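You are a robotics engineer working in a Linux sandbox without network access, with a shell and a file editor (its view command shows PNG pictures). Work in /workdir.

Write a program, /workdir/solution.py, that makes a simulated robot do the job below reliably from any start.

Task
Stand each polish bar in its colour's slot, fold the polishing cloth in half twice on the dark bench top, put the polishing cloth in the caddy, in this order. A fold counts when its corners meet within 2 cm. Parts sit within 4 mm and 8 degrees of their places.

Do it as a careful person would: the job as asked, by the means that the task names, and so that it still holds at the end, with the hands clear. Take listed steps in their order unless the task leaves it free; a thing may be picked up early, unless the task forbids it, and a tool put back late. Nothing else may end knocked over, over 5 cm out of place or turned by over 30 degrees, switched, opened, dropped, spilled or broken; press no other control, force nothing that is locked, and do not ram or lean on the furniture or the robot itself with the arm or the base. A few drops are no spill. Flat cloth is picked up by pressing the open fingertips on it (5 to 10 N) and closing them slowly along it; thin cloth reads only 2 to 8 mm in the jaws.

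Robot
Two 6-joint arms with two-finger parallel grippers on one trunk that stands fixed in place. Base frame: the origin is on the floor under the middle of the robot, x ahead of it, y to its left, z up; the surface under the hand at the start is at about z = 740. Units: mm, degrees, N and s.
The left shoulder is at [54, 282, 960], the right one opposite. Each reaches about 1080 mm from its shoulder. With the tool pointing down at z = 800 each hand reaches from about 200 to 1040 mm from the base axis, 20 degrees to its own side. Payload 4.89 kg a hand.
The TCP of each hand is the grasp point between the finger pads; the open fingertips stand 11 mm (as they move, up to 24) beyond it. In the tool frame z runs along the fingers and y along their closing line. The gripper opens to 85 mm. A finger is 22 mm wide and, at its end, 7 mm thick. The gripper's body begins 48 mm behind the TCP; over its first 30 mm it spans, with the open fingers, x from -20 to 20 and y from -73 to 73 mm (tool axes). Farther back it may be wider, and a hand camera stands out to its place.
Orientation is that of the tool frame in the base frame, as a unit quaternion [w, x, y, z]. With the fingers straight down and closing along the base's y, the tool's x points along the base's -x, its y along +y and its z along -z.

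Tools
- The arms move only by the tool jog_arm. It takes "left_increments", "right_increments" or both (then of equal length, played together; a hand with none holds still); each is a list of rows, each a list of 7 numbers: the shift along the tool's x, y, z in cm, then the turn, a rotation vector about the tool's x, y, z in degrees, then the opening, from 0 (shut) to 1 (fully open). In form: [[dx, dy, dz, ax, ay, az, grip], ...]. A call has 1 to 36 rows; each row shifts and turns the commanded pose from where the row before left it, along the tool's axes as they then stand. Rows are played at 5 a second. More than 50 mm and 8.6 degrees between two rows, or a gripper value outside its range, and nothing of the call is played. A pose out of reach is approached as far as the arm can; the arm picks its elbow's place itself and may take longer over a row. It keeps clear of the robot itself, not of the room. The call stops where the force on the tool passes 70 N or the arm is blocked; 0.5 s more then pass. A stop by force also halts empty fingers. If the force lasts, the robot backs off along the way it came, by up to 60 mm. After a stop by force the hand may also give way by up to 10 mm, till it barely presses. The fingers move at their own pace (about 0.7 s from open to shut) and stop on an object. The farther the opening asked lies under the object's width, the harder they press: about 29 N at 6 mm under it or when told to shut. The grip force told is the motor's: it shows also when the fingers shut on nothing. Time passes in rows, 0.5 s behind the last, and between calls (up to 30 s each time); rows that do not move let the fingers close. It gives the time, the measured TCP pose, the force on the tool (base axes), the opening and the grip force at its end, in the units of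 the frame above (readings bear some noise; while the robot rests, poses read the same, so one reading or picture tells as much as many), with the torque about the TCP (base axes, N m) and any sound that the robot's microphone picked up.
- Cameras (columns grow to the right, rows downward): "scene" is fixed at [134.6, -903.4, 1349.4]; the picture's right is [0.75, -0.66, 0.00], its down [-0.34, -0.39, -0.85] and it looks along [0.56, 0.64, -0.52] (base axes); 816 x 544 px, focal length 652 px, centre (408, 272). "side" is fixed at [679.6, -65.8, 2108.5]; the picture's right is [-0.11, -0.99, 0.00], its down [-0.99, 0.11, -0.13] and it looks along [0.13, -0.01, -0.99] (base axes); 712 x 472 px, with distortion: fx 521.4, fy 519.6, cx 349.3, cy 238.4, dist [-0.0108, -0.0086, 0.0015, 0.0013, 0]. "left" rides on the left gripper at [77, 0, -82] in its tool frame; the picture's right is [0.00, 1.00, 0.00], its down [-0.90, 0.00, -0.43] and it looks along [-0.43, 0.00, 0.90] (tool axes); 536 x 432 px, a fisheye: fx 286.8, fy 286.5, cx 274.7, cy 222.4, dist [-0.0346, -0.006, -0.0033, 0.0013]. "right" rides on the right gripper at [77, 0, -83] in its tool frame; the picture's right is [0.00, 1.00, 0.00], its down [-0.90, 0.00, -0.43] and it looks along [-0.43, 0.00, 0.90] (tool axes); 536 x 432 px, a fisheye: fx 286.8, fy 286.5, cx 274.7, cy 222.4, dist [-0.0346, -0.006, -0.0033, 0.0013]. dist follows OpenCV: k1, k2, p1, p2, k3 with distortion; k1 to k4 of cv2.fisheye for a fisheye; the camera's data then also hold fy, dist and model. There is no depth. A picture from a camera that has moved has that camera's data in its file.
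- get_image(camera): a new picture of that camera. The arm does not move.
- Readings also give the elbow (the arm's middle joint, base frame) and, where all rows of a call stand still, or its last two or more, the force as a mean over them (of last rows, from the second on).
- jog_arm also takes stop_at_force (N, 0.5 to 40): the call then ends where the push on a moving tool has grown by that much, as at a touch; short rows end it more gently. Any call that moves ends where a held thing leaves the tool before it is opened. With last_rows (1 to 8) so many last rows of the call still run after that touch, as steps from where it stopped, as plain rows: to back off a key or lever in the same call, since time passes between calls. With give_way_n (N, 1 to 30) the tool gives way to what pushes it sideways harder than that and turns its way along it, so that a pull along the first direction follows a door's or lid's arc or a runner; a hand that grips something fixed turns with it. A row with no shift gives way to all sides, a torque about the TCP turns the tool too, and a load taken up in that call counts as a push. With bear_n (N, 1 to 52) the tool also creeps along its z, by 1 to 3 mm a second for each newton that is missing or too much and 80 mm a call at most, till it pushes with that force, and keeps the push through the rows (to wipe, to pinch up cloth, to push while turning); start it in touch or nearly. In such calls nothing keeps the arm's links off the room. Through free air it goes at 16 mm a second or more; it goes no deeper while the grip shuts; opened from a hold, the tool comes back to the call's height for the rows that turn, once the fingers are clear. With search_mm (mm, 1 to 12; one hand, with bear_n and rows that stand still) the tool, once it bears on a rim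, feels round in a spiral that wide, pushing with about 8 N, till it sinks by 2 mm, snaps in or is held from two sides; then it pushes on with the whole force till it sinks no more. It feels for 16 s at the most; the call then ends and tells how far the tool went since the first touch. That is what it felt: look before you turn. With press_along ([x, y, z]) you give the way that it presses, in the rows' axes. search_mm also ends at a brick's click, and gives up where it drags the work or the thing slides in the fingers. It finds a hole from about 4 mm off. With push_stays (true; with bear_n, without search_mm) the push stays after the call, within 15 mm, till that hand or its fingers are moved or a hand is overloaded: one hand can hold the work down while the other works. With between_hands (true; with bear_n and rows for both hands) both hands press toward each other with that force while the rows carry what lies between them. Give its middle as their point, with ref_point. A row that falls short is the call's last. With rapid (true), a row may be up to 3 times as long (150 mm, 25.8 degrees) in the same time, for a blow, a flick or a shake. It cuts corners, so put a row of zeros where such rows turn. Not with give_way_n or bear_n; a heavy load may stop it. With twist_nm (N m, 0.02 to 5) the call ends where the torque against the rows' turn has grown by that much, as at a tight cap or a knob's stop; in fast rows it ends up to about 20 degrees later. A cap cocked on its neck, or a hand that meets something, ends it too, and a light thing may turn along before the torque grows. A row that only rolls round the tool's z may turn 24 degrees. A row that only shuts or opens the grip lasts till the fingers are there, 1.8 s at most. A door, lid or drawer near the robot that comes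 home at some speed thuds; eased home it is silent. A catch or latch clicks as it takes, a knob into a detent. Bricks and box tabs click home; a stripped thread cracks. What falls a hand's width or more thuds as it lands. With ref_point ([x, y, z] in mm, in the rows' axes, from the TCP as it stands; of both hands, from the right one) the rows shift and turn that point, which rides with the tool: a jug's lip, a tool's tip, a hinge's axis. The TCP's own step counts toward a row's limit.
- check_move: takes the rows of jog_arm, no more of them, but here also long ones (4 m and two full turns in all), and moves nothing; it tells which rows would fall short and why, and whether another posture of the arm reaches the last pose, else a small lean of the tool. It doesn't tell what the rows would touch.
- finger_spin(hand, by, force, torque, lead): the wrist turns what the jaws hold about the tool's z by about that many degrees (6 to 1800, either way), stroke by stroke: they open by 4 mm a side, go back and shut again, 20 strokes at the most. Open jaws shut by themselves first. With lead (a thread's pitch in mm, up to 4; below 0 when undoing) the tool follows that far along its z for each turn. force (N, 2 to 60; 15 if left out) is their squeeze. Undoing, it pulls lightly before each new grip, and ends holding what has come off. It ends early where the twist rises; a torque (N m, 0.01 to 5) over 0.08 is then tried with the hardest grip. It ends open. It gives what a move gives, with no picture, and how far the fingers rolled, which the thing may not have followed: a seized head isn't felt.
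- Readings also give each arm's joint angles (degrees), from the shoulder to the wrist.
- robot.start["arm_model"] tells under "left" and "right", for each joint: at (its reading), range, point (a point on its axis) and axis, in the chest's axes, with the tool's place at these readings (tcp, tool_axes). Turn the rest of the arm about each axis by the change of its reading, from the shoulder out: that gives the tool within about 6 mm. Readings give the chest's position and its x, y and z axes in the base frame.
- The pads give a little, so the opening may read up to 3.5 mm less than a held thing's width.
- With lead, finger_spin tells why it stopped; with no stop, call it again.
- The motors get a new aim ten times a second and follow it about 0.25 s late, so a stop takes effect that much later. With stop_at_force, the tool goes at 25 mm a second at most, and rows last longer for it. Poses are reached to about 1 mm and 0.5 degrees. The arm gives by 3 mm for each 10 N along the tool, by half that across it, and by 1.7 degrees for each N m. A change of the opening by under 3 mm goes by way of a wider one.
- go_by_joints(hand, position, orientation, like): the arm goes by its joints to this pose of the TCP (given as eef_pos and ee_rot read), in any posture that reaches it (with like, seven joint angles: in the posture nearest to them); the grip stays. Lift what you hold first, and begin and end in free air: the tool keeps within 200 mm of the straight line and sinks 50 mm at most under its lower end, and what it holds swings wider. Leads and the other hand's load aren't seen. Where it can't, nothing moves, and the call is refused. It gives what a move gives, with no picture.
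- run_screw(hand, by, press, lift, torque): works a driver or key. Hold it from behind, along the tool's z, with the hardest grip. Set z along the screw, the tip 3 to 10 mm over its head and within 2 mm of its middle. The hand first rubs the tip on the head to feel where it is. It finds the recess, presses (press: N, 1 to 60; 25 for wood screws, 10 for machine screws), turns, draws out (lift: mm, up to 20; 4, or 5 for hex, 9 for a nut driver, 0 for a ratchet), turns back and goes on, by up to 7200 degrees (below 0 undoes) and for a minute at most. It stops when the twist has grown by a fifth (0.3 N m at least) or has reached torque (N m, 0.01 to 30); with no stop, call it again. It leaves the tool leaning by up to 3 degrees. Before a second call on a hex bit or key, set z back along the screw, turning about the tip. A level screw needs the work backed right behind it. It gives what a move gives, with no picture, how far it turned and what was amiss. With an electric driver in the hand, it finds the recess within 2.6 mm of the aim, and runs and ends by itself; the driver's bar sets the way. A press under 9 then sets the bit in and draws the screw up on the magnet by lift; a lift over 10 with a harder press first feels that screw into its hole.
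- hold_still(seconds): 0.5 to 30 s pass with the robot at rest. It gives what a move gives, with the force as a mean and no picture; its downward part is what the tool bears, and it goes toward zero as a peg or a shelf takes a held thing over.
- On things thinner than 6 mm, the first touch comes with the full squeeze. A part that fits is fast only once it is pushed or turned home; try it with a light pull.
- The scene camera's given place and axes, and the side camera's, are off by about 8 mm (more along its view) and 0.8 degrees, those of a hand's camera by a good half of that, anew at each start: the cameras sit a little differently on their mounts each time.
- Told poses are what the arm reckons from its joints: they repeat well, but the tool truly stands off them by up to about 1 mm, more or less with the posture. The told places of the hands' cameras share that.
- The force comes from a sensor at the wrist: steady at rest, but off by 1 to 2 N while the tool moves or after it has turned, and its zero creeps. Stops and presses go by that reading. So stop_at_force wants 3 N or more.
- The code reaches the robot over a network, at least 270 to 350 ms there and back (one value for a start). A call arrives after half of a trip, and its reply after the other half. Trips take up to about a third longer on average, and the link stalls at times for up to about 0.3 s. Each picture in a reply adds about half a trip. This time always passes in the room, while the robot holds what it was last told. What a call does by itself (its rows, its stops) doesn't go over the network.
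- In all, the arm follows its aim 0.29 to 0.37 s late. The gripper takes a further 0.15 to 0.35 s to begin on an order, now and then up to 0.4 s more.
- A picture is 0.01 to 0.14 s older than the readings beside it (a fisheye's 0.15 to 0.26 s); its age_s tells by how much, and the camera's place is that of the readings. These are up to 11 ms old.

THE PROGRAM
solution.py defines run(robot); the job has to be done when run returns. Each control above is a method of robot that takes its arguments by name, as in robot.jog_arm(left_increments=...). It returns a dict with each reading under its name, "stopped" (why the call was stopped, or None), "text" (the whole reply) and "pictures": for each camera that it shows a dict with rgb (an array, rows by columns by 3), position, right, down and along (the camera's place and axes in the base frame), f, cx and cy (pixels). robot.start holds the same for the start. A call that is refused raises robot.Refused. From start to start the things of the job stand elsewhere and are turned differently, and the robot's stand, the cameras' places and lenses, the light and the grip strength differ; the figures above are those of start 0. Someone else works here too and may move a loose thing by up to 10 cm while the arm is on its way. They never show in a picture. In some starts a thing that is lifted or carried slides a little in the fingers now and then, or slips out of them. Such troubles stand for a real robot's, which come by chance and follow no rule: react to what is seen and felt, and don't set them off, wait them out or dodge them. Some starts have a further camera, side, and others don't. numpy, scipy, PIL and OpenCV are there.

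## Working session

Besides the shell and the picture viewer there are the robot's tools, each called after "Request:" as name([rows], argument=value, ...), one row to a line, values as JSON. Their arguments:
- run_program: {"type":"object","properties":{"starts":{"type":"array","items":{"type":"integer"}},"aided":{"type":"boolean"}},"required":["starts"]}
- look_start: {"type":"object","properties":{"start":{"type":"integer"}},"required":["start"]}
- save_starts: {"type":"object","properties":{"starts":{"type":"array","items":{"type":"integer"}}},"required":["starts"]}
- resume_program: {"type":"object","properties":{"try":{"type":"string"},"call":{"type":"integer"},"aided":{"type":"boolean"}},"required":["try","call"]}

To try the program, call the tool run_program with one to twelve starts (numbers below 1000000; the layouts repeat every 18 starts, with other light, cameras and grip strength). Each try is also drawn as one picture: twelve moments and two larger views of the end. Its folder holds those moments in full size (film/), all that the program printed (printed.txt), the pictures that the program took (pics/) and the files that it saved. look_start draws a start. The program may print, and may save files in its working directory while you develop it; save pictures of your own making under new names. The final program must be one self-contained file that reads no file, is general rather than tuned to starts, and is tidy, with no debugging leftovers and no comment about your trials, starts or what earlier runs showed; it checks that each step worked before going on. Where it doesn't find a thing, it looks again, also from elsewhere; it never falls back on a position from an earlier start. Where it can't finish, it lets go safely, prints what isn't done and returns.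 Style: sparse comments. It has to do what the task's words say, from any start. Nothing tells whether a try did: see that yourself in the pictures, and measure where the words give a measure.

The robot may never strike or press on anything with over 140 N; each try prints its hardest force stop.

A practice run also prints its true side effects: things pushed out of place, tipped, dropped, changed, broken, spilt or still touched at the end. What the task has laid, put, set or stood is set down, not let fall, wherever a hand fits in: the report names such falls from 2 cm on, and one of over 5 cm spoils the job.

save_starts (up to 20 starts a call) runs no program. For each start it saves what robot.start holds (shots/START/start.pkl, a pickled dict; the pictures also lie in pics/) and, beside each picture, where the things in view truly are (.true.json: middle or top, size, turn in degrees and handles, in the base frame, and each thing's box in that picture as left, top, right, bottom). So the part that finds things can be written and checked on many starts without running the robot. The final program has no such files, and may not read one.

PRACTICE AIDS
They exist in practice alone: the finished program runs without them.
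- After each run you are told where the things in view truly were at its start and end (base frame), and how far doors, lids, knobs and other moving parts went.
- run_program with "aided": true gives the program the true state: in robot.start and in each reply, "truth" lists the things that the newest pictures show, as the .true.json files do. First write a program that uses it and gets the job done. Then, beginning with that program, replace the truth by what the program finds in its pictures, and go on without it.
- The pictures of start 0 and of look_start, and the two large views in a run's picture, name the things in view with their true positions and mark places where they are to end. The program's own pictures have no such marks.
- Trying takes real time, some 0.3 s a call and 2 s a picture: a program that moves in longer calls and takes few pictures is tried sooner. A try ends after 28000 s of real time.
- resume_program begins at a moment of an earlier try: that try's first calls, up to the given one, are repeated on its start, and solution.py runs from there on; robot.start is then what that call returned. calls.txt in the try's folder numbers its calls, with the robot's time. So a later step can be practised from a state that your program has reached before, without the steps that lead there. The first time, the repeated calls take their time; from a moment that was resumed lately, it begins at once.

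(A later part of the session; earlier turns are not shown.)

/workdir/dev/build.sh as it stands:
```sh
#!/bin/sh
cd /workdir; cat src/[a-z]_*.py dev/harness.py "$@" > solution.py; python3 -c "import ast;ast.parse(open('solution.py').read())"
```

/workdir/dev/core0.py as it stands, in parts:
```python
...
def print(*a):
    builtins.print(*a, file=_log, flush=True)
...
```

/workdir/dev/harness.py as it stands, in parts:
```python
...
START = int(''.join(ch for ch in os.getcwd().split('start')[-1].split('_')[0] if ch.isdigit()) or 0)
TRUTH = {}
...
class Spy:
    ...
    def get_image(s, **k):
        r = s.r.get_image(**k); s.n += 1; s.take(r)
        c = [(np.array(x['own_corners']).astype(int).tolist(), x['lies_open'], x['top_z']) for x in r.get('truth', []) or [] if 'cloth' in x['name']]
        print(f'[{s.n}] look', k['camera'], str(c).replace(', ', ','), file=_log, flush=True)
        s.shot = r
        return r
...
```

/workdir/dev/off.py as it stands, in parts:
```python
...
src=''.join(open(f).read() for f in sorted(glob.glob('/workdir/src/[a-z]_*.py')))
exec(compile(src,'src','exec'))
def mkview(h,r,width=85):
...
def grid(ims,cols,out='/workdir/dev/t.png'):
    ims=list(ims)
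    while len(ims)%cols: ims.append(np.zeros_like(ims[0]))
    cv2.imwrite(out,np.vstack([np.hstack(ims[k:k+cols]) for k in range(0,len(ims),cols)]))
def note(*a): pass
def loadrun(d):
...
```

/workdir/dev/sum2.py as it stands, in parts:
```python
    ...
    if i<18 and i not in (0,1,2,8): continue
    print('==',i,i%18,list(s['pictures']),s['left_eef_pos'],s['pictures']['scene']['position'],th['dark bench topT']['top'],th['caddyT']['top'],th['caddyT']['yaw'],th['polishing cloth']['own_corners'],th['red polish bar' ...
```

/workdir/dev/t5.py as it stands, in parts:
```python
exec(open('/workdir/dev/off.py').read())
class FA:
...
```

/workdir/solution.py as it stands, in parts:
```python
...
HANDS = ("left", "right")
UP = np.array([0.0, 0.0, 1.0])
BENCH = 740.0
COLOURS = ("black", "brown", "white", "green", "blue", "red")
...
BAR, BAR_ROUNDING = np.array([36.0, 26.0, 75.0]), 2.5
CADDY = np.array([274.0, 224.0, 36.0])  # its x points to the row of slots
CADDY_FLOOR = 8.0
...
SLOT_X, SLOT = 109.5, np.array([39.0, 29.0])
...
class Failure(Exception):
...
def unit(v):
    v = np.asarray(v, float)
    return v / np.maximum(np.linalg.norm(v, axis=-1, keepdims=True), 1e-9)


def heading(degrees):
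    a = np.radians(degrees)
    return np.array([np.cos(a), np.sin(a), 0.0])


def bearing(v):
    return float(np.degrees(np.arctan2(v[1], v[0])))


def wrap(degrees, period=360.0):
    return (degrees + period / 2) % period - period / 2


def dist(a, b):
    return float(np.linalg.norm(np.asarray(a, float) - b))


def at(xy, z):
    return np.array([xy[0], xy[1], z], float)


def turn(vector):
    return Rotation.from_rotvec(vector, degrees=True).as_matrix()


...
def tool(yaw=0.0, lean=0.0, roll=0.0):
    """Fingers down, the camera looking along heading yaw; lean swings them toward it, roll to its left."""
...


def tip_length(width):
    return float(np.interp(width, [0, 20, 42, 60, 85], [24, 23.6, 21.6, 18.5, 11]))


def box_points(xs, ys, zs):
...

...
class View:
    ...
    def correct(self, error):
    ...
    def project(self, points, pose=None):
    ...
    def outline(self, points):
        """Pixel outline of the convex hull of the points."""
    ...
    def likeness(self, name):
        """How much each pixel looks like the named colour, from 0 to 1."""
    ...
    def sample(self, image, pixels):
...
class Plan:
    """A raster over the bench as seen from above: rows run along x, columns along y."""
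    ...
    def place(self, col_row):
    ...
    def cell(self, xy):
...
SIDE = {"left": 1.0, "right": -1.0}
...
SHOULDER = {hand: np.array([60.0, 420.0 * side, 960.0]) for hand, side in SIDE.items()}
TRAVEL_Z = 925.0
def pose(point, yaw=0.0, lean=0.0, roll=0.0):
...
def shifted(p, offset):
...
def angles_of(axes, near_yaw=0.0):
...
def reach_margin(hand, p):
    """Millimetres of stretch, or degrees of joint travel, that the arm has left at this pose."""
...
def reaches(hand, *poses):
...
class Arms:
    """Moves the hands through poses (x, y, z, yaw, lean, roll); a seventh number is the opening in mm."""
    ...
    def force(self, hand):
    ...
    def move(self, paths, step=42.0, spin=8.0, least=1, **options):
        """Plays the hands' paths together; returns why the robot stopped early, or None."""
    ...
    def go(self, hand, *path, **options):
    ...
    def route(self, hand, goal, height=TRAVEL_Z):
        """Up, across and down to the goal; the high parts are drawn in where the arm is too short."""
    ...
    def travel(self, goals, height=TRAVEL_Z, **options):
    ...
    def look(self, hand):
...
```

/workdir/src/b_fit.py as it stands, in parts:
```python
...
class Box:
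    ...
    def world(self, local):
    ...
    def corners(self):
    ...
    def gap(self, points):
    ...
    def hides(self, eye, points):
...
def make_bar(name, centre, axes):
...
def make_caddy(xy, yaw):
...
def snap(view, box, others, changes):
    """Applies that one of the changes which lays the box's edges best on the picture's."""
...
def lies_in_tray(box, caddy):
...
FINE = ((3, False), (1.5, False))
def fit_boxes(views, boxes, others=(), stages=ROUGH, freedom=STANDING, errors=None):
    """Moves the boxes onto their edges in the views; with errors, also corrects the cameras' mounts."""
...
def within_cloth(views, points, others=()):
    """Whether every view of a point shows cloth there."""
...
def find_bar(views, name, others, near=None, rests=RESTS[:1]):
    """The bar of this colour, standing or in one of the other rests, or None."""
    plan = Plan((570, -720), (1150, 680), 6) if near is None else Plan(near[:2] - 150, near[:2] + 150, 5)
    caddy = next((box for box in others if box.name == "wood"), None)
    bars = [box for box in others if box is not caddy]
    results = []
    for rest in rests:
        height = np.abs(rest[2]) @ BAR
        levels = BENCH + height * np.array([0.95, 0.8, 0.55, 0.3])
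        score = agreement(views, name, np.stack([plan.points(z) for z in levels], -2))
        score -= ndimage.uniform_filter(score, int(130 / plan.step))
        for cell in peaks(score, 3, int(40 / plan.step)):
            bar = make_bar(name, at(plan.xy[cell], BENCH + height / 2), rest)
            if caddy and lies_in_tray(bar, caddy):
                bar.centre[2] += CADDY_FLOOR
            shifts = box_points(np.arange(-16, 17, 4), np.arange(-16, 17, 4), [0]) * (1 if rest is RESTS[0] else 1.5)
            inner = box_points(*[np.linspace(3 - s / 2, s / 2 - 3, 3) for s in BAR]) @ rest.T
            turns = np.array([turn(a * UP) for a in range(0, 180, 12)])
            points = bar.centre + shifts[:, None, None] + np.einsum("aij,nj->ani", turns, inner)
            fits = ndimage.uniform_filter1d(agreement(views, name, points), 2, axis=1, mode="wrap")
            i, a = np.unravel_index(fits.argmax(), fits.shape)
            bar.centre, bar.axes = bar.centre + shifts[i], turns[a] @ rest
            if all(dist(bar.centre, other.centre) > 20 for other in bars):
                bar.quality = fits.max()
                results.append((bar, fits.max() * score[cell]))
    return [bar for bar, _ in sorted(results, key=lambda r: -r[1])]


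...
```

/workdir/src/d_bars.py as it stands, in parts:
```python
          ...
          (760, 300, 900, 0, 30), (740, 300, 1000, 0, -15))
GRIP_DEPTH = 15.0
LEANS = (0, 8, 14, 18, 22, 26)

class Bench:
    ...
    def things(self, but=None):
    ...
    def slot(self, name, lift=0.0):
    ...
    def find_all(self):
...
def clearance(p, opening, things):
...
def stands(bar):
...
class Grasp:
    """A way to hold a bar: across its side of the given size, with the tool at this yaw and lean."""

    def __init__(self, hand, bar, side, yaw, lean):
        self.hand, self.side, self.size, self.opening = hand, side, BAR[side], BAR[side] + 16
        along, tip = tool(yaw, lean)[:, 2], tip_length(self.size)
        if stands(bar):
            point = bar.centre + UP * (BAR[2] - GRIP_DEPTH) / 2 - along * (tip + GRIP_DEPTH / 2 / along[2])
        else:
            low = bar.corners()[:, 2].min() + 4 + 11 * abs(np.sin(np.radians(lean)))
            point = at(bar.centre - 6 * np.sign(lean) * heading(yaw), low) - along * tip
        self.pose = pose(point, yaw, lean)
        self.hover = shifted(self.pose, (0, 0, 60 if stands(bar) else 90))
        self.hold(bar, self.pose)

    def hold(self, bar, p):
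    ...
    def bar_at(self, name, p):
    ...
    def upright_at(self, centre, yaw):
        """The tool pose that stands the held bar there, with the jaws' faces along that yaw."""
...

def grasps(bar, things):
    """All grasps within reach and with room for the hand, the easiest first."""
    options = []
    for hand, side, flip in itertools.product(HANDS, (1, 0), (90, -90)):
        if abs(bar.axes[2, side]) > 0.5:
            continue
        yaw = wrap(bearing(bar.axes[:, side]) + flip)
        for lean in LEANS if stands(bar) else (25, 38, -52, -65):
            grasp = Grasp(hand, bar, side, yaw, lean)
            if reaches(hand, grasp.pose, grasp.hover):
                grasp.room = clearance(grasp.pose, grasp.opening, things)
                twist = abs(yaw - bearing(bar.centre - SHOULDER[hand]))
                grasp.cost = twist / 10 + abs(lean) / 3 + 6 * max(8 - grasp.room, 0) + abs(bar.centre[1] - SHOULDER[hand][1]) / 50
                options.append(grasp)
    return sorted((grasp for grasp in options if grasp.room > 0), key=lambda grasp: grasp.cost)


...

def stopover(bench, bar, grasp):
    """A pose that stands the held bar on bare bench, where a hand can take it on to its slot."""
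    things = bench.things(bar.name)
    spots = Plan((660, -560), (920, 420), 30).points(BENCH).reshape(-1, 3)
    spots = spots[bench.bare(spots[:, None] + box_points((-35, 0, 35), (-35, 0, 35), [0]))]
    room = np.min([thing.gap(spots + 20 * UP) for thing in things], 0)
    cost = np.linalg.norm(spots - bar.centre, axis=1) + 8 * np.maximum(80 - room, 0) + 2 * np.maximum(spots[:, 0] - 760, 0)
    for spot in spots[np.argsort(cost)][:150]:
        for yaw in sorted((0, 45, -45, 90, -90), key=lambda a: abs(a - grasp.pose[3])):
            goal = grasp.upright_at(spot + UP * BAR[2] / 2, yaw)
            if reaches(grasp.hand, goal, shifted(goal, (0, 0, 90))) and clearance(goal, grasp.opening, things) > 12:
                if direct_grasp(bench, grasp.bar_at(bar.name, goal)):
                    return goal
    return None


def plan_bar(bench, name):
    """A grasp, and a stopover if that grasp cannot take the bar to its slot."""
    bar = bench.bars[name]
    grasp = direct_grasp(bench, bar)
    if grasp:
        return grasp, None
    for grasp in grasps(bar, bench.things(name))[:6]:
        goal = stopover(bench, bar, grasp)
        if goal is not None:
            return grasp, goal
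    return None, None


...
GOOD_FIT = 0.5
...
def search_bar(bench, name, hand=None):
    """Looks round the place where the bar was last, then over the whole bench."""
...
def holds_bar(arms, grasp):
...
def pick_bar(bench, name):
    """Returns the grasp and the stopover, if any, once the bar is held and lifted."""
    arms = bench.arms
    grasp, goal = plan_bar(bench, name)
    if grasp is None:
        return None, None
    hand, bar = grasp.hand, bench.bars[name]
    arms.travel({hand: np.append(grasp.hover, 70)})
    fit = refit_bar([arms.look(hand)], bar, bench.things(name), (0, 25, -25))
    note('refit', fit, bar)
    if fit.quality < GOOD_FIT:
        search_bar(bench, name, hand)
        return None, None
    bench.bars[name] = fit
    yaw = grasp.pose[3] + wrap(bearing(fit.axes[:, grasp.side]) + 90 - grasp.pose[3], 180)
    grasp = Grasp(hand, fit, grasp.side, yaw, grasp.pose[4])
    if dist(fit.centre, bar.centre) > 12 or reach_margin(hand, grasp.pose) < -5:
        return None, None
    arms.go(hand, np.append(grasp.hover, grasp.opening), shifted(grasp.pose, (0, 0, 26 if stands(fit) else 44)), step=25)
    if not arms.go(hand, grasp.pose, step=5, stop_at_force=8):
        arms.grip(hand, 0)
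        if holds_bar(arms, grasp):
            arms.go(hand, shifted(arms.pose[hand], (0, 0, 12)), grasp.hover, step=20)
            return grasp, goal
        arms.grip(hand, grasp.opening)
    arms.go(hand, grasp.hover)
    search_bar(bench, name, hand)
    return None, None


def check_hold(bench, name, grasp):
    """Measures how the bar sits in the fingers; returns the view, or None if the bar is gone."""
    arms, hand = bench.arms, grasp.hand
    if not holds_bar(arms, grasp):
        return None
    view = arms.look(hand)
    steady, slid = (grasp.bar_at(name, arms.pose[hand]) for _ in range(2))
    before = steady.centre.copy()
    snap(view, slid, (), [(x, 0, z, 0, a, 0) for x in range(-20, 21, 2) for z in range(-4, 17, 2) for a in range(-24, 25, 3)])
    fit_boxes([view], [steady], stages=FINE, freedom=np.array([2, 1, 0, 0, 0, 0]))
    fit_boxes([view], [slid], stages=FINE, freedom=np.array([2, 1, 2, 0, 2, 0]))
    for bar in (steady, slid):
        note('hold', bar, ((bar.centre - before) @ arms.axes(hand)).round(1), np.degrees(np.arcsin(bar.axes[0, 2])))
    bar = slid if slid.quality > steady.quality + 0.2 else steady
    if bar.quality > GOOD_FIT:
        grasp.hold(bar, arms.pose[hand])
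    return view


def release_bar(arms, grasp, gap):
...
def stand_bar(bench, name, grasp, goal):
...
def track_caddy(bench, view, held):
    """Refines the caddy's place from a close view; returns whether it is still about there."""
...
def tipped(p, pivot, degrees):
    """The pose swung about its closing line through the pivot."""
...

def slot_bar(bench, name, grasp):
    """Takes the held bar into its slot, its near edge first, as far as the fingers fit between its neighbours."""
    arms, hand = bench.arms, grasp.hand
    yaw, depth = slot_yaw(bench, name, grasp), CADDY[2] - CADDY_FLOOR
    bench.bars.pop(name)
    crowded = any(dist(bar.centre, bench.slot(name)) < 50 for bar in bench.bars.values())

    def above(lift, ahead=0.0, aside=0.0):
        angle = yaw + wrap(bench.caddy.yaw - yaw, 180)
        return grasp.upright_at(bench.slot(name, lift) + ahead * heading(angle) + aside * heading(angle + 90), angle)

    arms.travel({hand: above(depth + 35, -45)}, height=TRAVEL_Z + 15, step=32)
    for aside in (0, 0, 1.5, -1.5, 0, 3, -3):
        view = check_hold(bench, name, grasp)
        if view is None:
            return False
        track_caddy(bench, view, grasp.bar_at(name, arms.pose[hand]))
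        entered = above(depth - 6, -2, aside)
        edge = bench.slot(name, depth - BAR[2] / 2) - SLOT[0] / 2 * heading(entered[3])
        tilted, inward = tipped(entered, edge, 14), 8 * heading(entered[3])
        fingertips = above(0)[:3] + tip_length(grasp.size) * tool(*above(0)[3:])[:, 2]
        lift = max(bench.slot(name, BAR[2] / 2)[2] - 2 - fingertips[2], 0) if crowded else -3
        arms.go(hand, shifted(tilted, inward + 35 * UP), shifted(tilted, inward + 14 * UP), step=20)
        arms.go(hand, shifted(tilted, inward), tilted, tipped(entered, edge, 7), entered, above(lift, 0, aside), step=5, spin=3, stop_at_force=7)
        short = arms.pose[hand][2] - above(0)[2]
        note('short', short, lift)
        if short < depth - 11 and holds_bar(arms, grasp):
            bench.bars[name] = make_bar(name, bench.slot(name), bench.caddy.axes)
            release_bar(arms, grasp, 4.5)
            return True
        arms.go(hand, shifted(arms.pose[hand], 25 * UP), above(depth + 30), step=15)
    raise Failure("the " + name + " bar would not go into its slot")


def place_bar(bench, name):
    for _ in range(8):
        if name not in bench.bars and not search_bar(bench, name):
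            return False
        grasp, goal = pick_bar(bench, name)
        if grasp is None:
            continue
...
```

```bash
cd /workdir; python3 - <<'EOF'
s=open('src/d_bars.py').read()
s=s.replace("GRIP_DEPTH = 15.0\n","")
s=s.replace('''    def __init__(self, hand, bar, side, yaw, lean):
        self.hand, self.side, self.size, self.opening = hand, side, BAR[side], BAR[side] + 16
''','''    def __init__(self, hand, bar, side, yaw, lean, depth):
        self.hand, self.side, self.depth, self.size, self.opening = hand, side, depth, BAR[side], BAR[side] + 16
''')
s=s.replace("UP * (BAR[2] - GRIP_DEPTH) / 2 - along * (tip + GRIP_DEPTH / 2 / along[2])","UP * (BAR[2] - depth) / 2 - along * (tip + depth / 2 / along[2])")
old=s[s.index("def grasps("):s.index("def stopover")]
new='''def cloth_beside(bench, bar, side):
    """How much cloth stands where the fingers would take this side of the bar, from 0 to 1."""
    spots = box_points((-13, -6, 0, 6, 13), [s * (BAR[side] / 2 + k) for s in (-1, 1) for k in (3, 7, 12)], [BAR[2] / 2 - 19])
    return within_cloth(bench.views, bar.world(spots[:, [1 - side, side, 2]]), bench.things()).mean() if stands(bar) else 0


def grasps(bench, bar):
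    """All grasps within reach and with room for the hand, the easiest first."""
    options = []
    for side in (side for side in (1, 0) if abs(bar.axes[2, side]) < 0.5):
        cloth = cloth_beside(bench, bar, side)
        for hand, flip, lean in itertools.product(HANDS, (90, -90), LEANS if stands(bar) else (25, 38, -52, -65)):
            yaw = wrap(bearing(bar.axes[:, side]) + flip)
            grasp = Grasp(hand, bar, side, yaw, lean, 9 if cloth > 0.15 else 15)
            if reaches(hand, grasp.pose, grasp.hover):
                room = clearance(grasp.pose, grasp.opening, bench.things(bar.name))
                twist = abs(yaw - bearing(bar.centre - SHOULDER[hand]))
                grasp.risk = 6 * max(8 - room, 0) + 200 * max(cloth - 0.15, 0)
                grasp.cost = grasp.risk + twist / 10 + abs(lean) / 3 + abs(bar.centre[1] - SHOULDER[hand][1]) / 50
                options += [grasp] * bool(room > 0)
    return sorted(options, key=lambda grasp: grasp.cost)


def slot_yaw(bench, name, grasp):
    """The yaw at which this grasp takes the bar into its slot, or None."""
    for yaw in sorted((wrap(bench.caddy.yaw + flip) for flip in (0, 180)), key=abs):
        if grasp.side == 1 and reaches(grasp.hand, *(grasp.upright_at(bench.slot(name, lift), yaw) for lift in (0, 82))):
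            return yaw
    return None


def direct_grasp(bench, bar):
    options = grasps(bench, bar) if stands(bar) else []
    safe = (grasp for grasp in options if grasp.risk < options[0].risk + 20)
    return next((grasp for grasp in safe if slot_yaw(bench, bar.name, grasp) is not None), None)


'''
s=s.replace(old,new)
s=s.replace("for grasp in grasps(bar, bench.things(name))[:6]:","for grasp in grasps(bench, bar)[:6]:")
s=s.replace("grasp = Grasp(hand, fit, grasp.side, yaw, grasp.pose[4])","grasp = Grasp(hand, fit, grasp.side, yaw, grasp.pose[4], grasp.depth)")
old=s[s.index("    steady, slid = "):s.index("    if bar.quality > GOOD_FIT:\n        grasp.hold")]
new='''    fits = []
    for span, swing in ((3, 0), (20, 24)):
        fit = grasp.bar_at(name, arms.pose[hand])
        snap(view, fit, (), [(x, 0, z, 0, a, 0) for x in np.linspace(-span, span, min(2 * span + 1, 21))
                             for z in range(-2, 15) for a in range(-swing, swing + 1, 3)])
        fit_boxes([view], [fit], stages=FINE, freedom=np.array([2, 1, 2, 0, swing / 12, 0]))
        note('hold', fit, ((fit.centre - grasp.bar_at(name, arms.pose[hand]).centre) @ arms.axes(hand)).round(1))
        fits.append(fit)
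    bar = fits[fits[1].quality > fits[0].quality + 0.2]
'''
s=s.replace(old,new)
old=s[s.index("def slot_bar"):]
new='''def slot_bar(bench, name, grasp):
    """Takes the held bar into its slot as far as the fingers fit; after a miss, with one edge first."""
    arms, hand = bench.arms, grasp.hand
    yaw, depth = slot_yaw(bench, name, grasp), CADDY[2] - CADDY_FLOOR
    bench.bars.pop(name)
    crowded = any(dist(bar.centre, bench.slot(name)) < 50 for bar in bench.bars.values())

    def above(lift, ahead=0.0, aside=0.0):
        angle = yaw + wrap(bench.caddy.yaw - yaw, 180)
        return grasp.upright_at(bench.slot(name, lift) + ahead * heading(angle) + aside * heading(angle + 90), angle)

    arms.travel({hand: above(depth + 52)}, height=TRAVEL_Z + 10, step=32)
    for tilt, aside in ((0, 0), (14, 0), (14, 1.5), (14, -1.5), (0, 0), (14, 3), (14, -3)):
        view = check_hold(bench, name, grasp)
        if view is None:
            return
        track_caddy(bench, view, grasp.bar_at(name, arms.pose[hand]))
        entered = above(depth - 6, -tilt / 10, aside)
        edge = bench.slot(name, depth - BAR[2] / 2) - SLOT[0] / 2 * heading(entered[3])
        entry = shifted(tipped(entered, edge, tilt), tilt / 2 * heading(entered[3]))
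        fingertips = above(0)[:3] + tip_length(grasp.size) * tool(*above(0)[3:])[:, 2]
        lift = max(bench.slot(name, BAR[2] / 2)[2] - 2 - fingertips[2], 0) if crowded else -3
        arms.go(hand, shifted(entry, 45 * UP), shifted(entry, 16 * UP), step=20)
        righting = [tipped(entered, edge, angle) for angle in range(tilt, -1, -7)]
        arms.go(hand, shifted(entry, 12 * UP), entry, *righting, above(lift, 0, aside), step=5, spin=3, stop_at_force=6)
        short = arms.pose[hand][2] - above(0)[2]
        note('short', short, lift)
        if short < depth - 11 and holds_bar(arms, grasp):
            return release_bar(arms, grasp, 4.5)
        arms.go(hand, shifted(arms.pose[hand], 25 * UP), above(depth + 30), step=15)
    raise Failure("the " + name + " bar would not go into its slot")


def in_slot(bench, name, view):
    bar = make_bar(name, bench.slot(name), bench.caddy.axes)
    snap(view, bar, bench.things(name), [(x, y, z, 0, 0, 0) for x in (-2, 0, 2) for y in (-2, 0, 2) for z in range(0, 30, 2)])
    fit_boxes([view], [bar], bench.things(name), stages=FINE, freedom=np.array([2, 2, 2, 0, 0, 0]))
    note('in slot', bar)
    if bar.quality > 0.4 and dist(bar.centre, bench.slot(name)) < 7:
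        bench.bars[name] = make_bar(name, bench.slot(name), bench.caddy.axes)
        return True
    return False


def place_bar(bench, name):
    arms = bench.arms
    for _ in range(8):
        if name not in bench.bars and not search_bar(bench, name):
            return False
        if dist(bench.bars[name].centre[:2], bench.slot(name)[:2]) < 6:
            return True
        grasp, goal = pick_bar(bench, name)
        if grasp is None or (goal is not None and stand_bar(bench, name, grasp, goal)):
            continue
        if goal is None:
            slot_bar(bench, name, grasp)
            if in_slot(bench, name, arms.look(grasp.hand)):
                return True
        bench.bars[name] = grasp.bar_at(name, arms.pose[grasp.hand])
        search_bar(bench, name, grasp.hand)
    return False
'''
s=s.replace(old,new)
open('src/d_bars.py','w').write(s)
s=open('src/b_fit.py').read()
s=s.replace('''            if caddy and lies_in_tray(bar, caddy):
''','''            if caddy and caddy.gap(at(bar.centre, BENCH + 10)) == 0:
''')
open('src/b_fit.py','w').write(s)
EOF
cat > src/e_cloth.py <<'EOF'


# ---------------------------------------------------------------- seeing the cloth

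CLOTH = 280.0


class Tip:
    """A convex point of the cloth's outline."""

    def __init__(self, point, inward, angle, flaw):
        self.point, self.inward, self.angle, self.flaw = point, inward, angle, flaw


class Shape:
    """The cloth's footprint on the bench: what all views show as cloth."""

    def __init__(self, views, plan, others):
        self.plan, self.views = plan, views
        points = plan.points(BENCH + 2)
        self.masks, self.seen = [], []
        for view in views:
            pixels = view.project(points)
            sees = view.sees(pixels)
            for other in others:
                sees &= ~other.hides(view.position, points)
            self.masks.append(sees & (view.sample(view.likeness("cloth"), pixels) > 0.2))
            self.seen.append(sees)
        self.masks, self.seen = np.array(self.masks), np.array(self.seen)
        agreed = self.masks.any(0) & (self.masks | ~self.seen).all(0)
        agreed = cv2.morphologyEx(agreed.astype(np.uint8), cv2.MORPH_CLOSE, np.ones((3, 3), np.uint8))
        contours = cv2.findContours(agreed, cv2.RETR_EXTERNAL, cv2.CHAIN_APPROX_NONE)[0]
        contour = max(contours, key=cv2.contourArea, default=np.zeros((1, 1, 2), np.int32))
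        self.area = cv2.contourArea(contour) * plan.step ** 2
        self.outline = plan.place(contour[:, 0])
        self.tips = []
        if self.area > 3000:
            self.outline = resampled(self.outline, 2.0)
            self.centre = self.outline.mean(0)
            self.disputed = (self.masks.any(0) & (agreed == 0)).astype(np.float32)
            self.tips = self._tips()

    def _tips(self):
        ring = self.outline
        before, after = (unit(np.roll(ring, k, 0) - ring) for k in (14, -14))
        angle = np.degrees(np.arctan2(after[:, 0] * before[:, 1] - after[:, 1] * before[:, 0], (after * before).sum(1))) % 360
        tips = []
        for i in np.flatnonzero((angle == ndimage.minimum_filter1d(angle, 25, mode="wrap")) & (angle < 150)):
            sides = [ring[(i + s * np.arange(4, 26)) % len(ring)] for s in (-1, 1)]
            ways = [unit(side[-8:].mean(0) - side[:8].mean(0)) for side in sides]
            bend = max(np.ptp((side - side.mean(0)) @ [way[1], -way[0]]) for side, way in zip(sides, ways))
            spread = np.degrees(np.arccos(np.clip(ways[0] @ ways[1], -1, 1)))
            near = np.linalg.norm(self.plan.xy - ring[i], axis=-1) < 45
            parallax = self.disputed[near].sum() * self.plan.step ** 2 / 90
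            tip = Tip(ring[i], bearing(ways[0] + ways[1]), spread, abs(spread - 90) / 15 + bend / 4 + parallax / 4)
            tip.bend, tip.parallax = bend, parallax
            tips.append(tip)
        return sorted(tips, key=lambda tip: tip.flaw)

    def length(self):
        hull = cv2.convexHull(self.outline.astype(np.float32))[:, 0]
        return np.linalg.norm(hull[:, None] - hull, axis=-1).max()

    def box(self):
        """The corners of the smallest rectangle round the footprint."""
        return cv2.boxPoints(cv2.minAreaRect(self.outline.astype(np.float32))).astype(float)


def resampled(ring, spacing):
    """The closed outline, smoothed, counter-clockwise and in even steps."""
    if cv2.contourArea(ring.astype(np.float32), oriented=True) < 0:
        ring = ring[::-1]
    ring = ndimage.gaussian_filter1d(ring, 1.0, axis=0, mode="wrap")
    ring = np.vstack([ring, ring[:1]])
    run = np.concatenate([[0], np.cumsum(np.linalg.norm(np.diff(ring, axis=0), axis=1))])
    return np.column_stack([np.interp(np.arange(0, run[-1], spacing), run, column) for column in ring.T])


def holding(hand, point, yaw, lean=0.0, opening=0.0):
    """The pose with the fingertips at this point, tilted away from the shoulder as far as the reach needs."""
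    for tilt in range(0, 56, 5):
        axes = turn(-tilt * heading(bearing(point - SHOULDER[hand]) + 90)) @ tool(yaw, lean)
        p = pose(point - tip_length(opening) * axes[:, 2], *angles_of(axes, yaw))
        if reach_margin(hand, p) > 3:
            break
    return p


def look_at_cloth(bench, near):
    arms, views = bench.arms, []
    for back in (-10, 130):
        x = np.clip(near[0] + 60 - back, 600, 900 - back)
        arms.move({hand: arms.route(hand, np.append(holding(hand, np.array([x, near[1] + 170 * SIDE[hand], 1070]), 0), 85), 1000) for hand in HANDS})
        views += [arms.look(hand) for hand in HANDS]
    return Shape(views, Plan(near[:2] - 350, near[:2] + 350, 1.5), bench.things())


# ---------------------------------------------------------------- handling the cloth

class Pinch:
    """A way to pinch the cloth at a point, the jaws closing along the given bearing."""

    def __init__(self, hand, point, closing, flip, lean, opening):
        self.hand, self.point, self.flip, self.opening = hand, np.array(point[:2], float), flip, opening
        self.closing, self.yaw, self.lean = closing, wrap(closing + flip), lean
        axes = tool(self.yaw, lean)
        low = np.sign(lean) * axes[:, 0] * min(abs(lean) / 2, 8)
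        self.pose = pose(at(point - low[:2], BENCH + 1 + 11 * abs(axes[2, 0])) - tip_length(opening) * axes[:, 2], self.yaw, lean)

    def yaw_for(self, closing):
        """The yaw after the shortest turn that sets the closing line to this bearing."""
        return self.yaw + wrap(closing - self.closing)


def plan_pinch(bench, hand, point, closing, swerves=(0, 20, -20, 40, -40), opening=60, later=None):
    """The easiest pinch within reach; later is the bearing to which its closing line must then turn."""
    options = []
    for swerve, flip, lean in itertools.product(swerves, (90, -90), (0, 12, 20, 28, 35, -12, -20, -28, -35, -42)):
        pinch = Pinch(hand, point, closing + swerve, flip, lean, opening)
        yaws = np.array([pinch.yaw, pinch.yaw if later is None else pinch.yaw_for(later)])
        if np.abs(yaws).max() < 150 and reaches(hand, pinch.pose, shifted(pinch.pose, 70 * UP)):
            if clearance(shifted(pinch.pose, 12 * UP), opening, bench.things()) > 10:
                pinch.cost = abs(swerve) / 2 + abs(lean) / 2 + np.abs(yaws).sum() / 20
                options.append(pinch)
    return min(options, key=lambda pinch: pinch.cost, default=None)


def take_cloth(arms, pinches):
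    """Presses the open fingers on the cloth, shuts them along it and lifts a little; returns whether all hold."""
    def each(offset):
        return {p.hand: [shifted(p.pose, offset * UP)] for p in pinches}

    arms.travel({p.hand: np.append(shifted(p.pose, 70 * UP), p.opening) for p in pinches})
    arms.move(each(10), step=25)
    rest = {p.hand: arms.force(p.hand)[2] for p in pinches}
    arms.move(each(-4), step=5)
    lack = {hand: 8 - (arms.force(hand)[2] - rest[hand]) for hand in rest}
    if max(map(abs, lack.values())) > 2.5:
        arms.move({hand: [shifted(arms.pose[hand], np.clip(-0.45 * lack[hand], -3, 8) * UP)] for hand in lack})
    paths = {}
    for p in pinches:
        widths = np.linspace(p.opening, 0, 4)[1:]
        paths[p.hand] = [np.append(shifted(arms.pose[p.hand], (tip_length(w) - tip_length(p.opening)) * UP), w) for w in widths]
    arms.move(paths)
    arms.move({p.hand: [shifted(arms.pose[p.hand], 30 * UP)] for p in pinches}, step=12)
    return all(holds_cloth(arms, p.hand) for p in pinches)


def holds_cloth(arms, hand):
    return arms.width(hand) > 0.5


def let_go(arms, hands, opening=85):
    arms.move({hand: [np.append(shifted(arms.pose[hand], 3 * UP), opening)] for hand in hands}, least=5)
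    arms.move({hand: [shifted(arms.pose[hand], 70 * UP)] for hand in hands}, step=20)


def lay_from_one(bench, pinch):
    """Hangs the cloth from one point and draws it out on the bench."""
    arms, hand = bench.arms, pinch.hand
    yaw = pinch.yaw + wrap(90 - pinch.closing, 180)
    yaw = np.clip(yaw, -100, 100)
    x, y = bench.middle[0] - 30, bench.middle[1] - 170
    arms.go(hand, holding(hand, at(pinch.point, 900), pinch.yaw), holding(hand, at(pinch.point / 2 + (x / 2, y / 2 + 100), 1160), yaw),
            holding(hand, np.array([x, y, 1160]), yaw), step=30)
    note('hang', arms.look('right').tcp)
    arms.go(hand, *(holding(hand, np.array([x, y + 440 * t, 1160 - 412 * t]), yaw) for t in np.linspace(0.2, 1, 5)), step=25)
    let_go(arms, [hand])
    return np.array([x, y + 240])


def lay_from_two(bench, pinches, side):
    """Stretches the cloth between the hands, lets it hang and draws it out on the bench."""
    arms = bench.arms
    yaws = {p.hand: p.yaw_for(side) for p in pinches}
    span = pinches[0].point - pinches[1].point
    middle, width, turned = (pinches[0].point + pinches[1].point) / 2, np.linalg.norm(span) - 10, bearing(span)

    def both(centre, z, width, line=90.0, share=1.0):
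        return {p.hand: holding(p.hand, at(centre, z) + SIDE[p.hand] * width / 2 * heading(line), p.yaw + share * (yaws[p.hand] - p.yaw),
                                -25 * share * SIDE[p.hand] * np.sign(yaws[p.hand])) for p in pinches}

    def follow(*steps, **options):
        return arms.move({hand: [step[hand] for step in steps] for hand in HANDS}, **options)

    start = np.array([bench.middle[0] - 165, bench.middle[1]])
    above = start + (60, 0)
    follow(both(middle, 850, width, turned, 0), both((middle + above) / 2, 1050, width, (turned + 90) / 2, 0.5), both(above, 1060, width), step=28)
    follow(both(above, 1060, width + 60), step=1.5, stop_at_force=4)
    width = dist(*(arms.pose[hand][:3] + 24 * arms.axes(hand)[:, 2] for hand in HANDS)) - 6
    note('stretched', width)
    follow(both(start, 1050, width), step=20)
    follow(*(both(start + (315 * t, 0), 1050 - 302 * t, width) for t in np.linspace(0.2, 1, 5)), step=22)
    let_go(arms, HANDS)
    return bench.middle


def best_pair(bench, shape):
    options = []
    for left, right in itertools.permutations(shape.tips, 2):
        span = left.point - right.point
        length, line = np.linalg.norm(span), bearing(span)
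        if not 170 < length < 345 or abs(line - 90) > 70:
            continue
        across = (shape.outline - left.point) @ heading(line - 90)[:2]
        side = 0 if across.mean() > 0 else 180
        spill = min(across.max(), -across.min())
        cost = min(left.flaw, 6) + min(right.flaw, 6) + abs(length - CLOTH) / 20 + spill / 15 + abs(line - 90) / 40
        options.append((cost, left, right, side, line))
    for cost, left, right, side, line in sorted(options, key=lambda option: option[0]):
        pinches = [plan_pinch(bench, hand, tip.point + 18 * heading(tip.inward)[:2], tip.inward, later=side) for hand, tip in zip(HANDS, (left, right))]
        if all(pinches):
            note('pair', cost, left.point, right.point, side)
            return pinches, side
    return None, None


def best_tip(bench, shape):
    for tip, hand in sorted(itertools.product(shape.tips, HANDS), key=lambda o: o[0].flaw + 5 * (o[1] == "right")):
        pinch = plan_pinch(bench, hand, tip.point + 18 * heading(tip.inward)[:2], tip.inward)
        if pinch:
            note('tip', tip.point, hand)
            return pinch
    return None
EOF
cat >> dev/harness.py <<'EOF'
def draw_shape(shape, name):
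    pts = shape.plan.points(BENCH + 2)
    ims = [v.sample(v.rgb, v.project(pts)).astype(np.float32) * s[..., None] for v, s in zip(shape.views, shape.seen)]
    im = (np.sum(ims, 0) / np.maximum(shape.seen.sum(0), 1)[..., None]).astype(np.uint8)[..., ::-1].copy()
    P = lambda xy: tuple(np.round(shape.plan.cell(xy)).astype(int).tolist())
    cv2.polylines(im, [np.round(shape.plan.cell(shape.outline)).astype(np.int32)], True, (0, 0, 255), 1)
    c = TRUTH.get('polishing cloth')
    H, W = im.shape[:2]; F = lambda p: (W - 1 - p[0], H - 1 - p[1])
    im = im[::-1, ::-1].copy()
    for t in shape.tips:
        cv2.circle(im, F(P(t.point)), 3, (255, 0, 255), -1); cv2.putText(im, f'{t.flaw:.1f}', F(P(t.point - 22 * heading(t.inward)[:2] + (0, 15))), 0, .4, (255, 255, 255), 1)
    if c:
        for k, q in enumerate(c['own_corners']):
            cv2.circle(im, F(P(q)), 5, (0, 255, 0), 1); cv2.putText(im, f'{k}:{q[2]-740:.0f}', F(P(np.array(q[:2]) + (-16, 0))), 0, .4, (0, 160, 0), 1)
    cv2.putText(im, f"s{START} {name} A{shape.area / 784:.0f} L{shape.length():.0f}", (3, 14), 0, .5, (255, 255, 255), 1)
    cv2.imwrite(f'shape_{name}.png', im)
    note('shape', name, shape.area / 784, shape.length(), *[f'{t.point.round().astype(int).tolist()}a{t.angle:.0f}b{t.bend:.1f}p{t.parallax:.1f}' for t in shape.tips])
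def do_bars(robot):
    arms = Arms(robot); bench = Bench(arms)
    bench.find_all()
    for name in COLOURS:
        note('=====', name)
        note(name, place_bar(bench, name))
    front = TRUTH['polishing cloth'] and (600 if bench.caddy.centre[0] < 870 else 650)
    bench.middle = np.array([front + 215, max(0, bench.caddy.corners()[:, 1].max() + 200)])
    note('BARS DONE', robot.n, bench.middle)
    pickle.dump(dict(errors=arms.errors, middle=bench.middle, caddy=(bench.caddy.centre, bench.caddy.yaw), slots=bench.slots), open('state.pkl', 'wb'))
    return arms, bench
EOF
cat > dev/m2.py <<'EOF'
def main(robot):
    arms, bench = do_bars(robot)
    near = np.array(TRUTH['polishing cloth']['centre'][:2])
    for k in range(5):
        shape = look_at_cloth(bench, near); draw_shape(shape, str(k))
        if shape.area > 0.93 * CLOTH ** 2 or k == 4: break
        pinches, side = best_pair(bench, shape) if shape.length() > 330 else (None, None)
        pinches = pinches or [best_tip(bench, shape)]
        note('pinches', *[p.pose for p in pinches])
        near = shape.centre
        if not take_cloth(arms, pinches):
            let_go(arms, [p.hand for p in pinches]); continue
        near = lay_from_two(bench, pinches, side) if len(pinches) == 2 else lay_from_one(bench, pinches[0])
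EOF
dev/build.sh dev/m2.py; cat > dev/t7.py <<'EOF'
import os; os.chdir('/tmp')
exec(open('/workdir/solution.py').read())
exec(open('/workdir/dev/off.py').read().split("exec(compile(src,'src','exec'))")[1].replace('def note(*a): pass',''))
def note(*a): print(*map(_fmt,a))
class FA:
    def __init__(s): s.errors={h:np.zeros(6) for h in HANDS}
ims=[]
for s in (0,5,7,8,12,16):
    V=loadrun(f'/workdir/runs/009_start{s}'); S=list(V.values())[:12]; e=[v for v in list(V.values())[12:]]
    for v in S:
        for w in e:
            if w.hand==v.hand: v.correct(w.error)
    TRUTH.update(S[0].truth); START=s
    near=np.array(TRUTH['polishing cloth']['centre'][:2]); t=time.time()
    sh=Shape([S[0],S[2],S[10]],Plan(near-250,near+250,1.5),[]); draw_shape(sh,'x'); ims.append(cv2.imread('shape_x.png'))
    b=Bench(FA()); b.caddy=make_caddy((844,-400),0); p=best_tip(b,sh); print(p.pose.round(),time.time()-t)
grid(ims,3)
EOF
python3 dev/t7.py
```

```text
shape x 30.44 228.30173 [1021, 300]a85b4.6p2.3 [929, 361]a93b4.9p3.2 [868, 172]a85b4.6p3.8 [971, 354]a141b7.2p0.1 [794, 319]a96b17.2p3.0 [812, 352]a95b17.3p6.6
tip [1021.4, 300.3] left
[1003.  301.  762.  -66.   28.    0.] 0.1574549674987793
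shape x 29.50 215.39517 [1028, 445]a88b2.0p0.0 [959, 241]a89b5.5p0.0 [957, 425]a95b3.7p0.8 [887, 317]a138b6.2p2.9 [1046, 309]a142b10.3p1.8 [861, 402]a65b13.4p7.3 [858, 358]a162b13.4p3.3 [930, 390]a175b13.9p4.0
tip [1028.0, 445.3] left
[1019.  429.  762.  -32.   20.    0.] 0.12238717079162598
shape x 25.73 195.1159 [1072, 271]a101b2.3p1.0 [1004, 113]a130b2.8p0.2 [1050, 137]a129b3.7p0.0 [942, 151]a87b15.8p1.0 [908, 270]a120b12.5p0.6 [906, 228]a126b12.2p0.6 [1020, 281]a138b16.8p0.9 [986, 277]a171b16.7p0.0
tip [1072.1, 270.9] left
[1054.  263.  762.  -35.   35.    0.] 0.09183597564697266
shape x 32.01 219.88326 [932, 360]a93b2.2p1.4 [1012, 307]a106b2.9p4.0 [1011, 246]a131b1.6p0.0 [902, 162]a80b9.5p7.2 [817, 333]a66b9.1p9.0 [803, 282]a154b10.6p3.1
tip [931.6, 360.4] left
[928. 343. 760. -11.   0.   0.] 0.1461186408996582
shape x 24.54 200.50793 [1024, 366]a88b2.5p1.0 [1046, 260]a103b4.3p1.5 [879, 370]a90b14.2p4.1 [947, 207]a131b7.2p0.4 [899, 253]a67b12.4p1.3 [873, 329]a122b14.6p2.7
tip [1024.4, 365.9] left
[1018.  349.  762.  -25.   20.    0.] 0.1286015510559082
shape x 27.43 229.03903 [1014, 315]a93b4.0p3.8 [993, 195]a96b4.8p5.2 [832, 270]a140b4.5p1.8 [850, 370]a99b13.5p8.8 [892, 352]a115b3.9p14.4 [864, 217]a112b4.9p17.8 [826, 340]a170b12.2p2.5 [932, 311]a174b17.1p6.4 [934, 199]a147b11.3p40.0
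tip [1014.4, 314.9] left
[1003.  301.  762.  -42.   20.    0.] 0.15849661827087402
```

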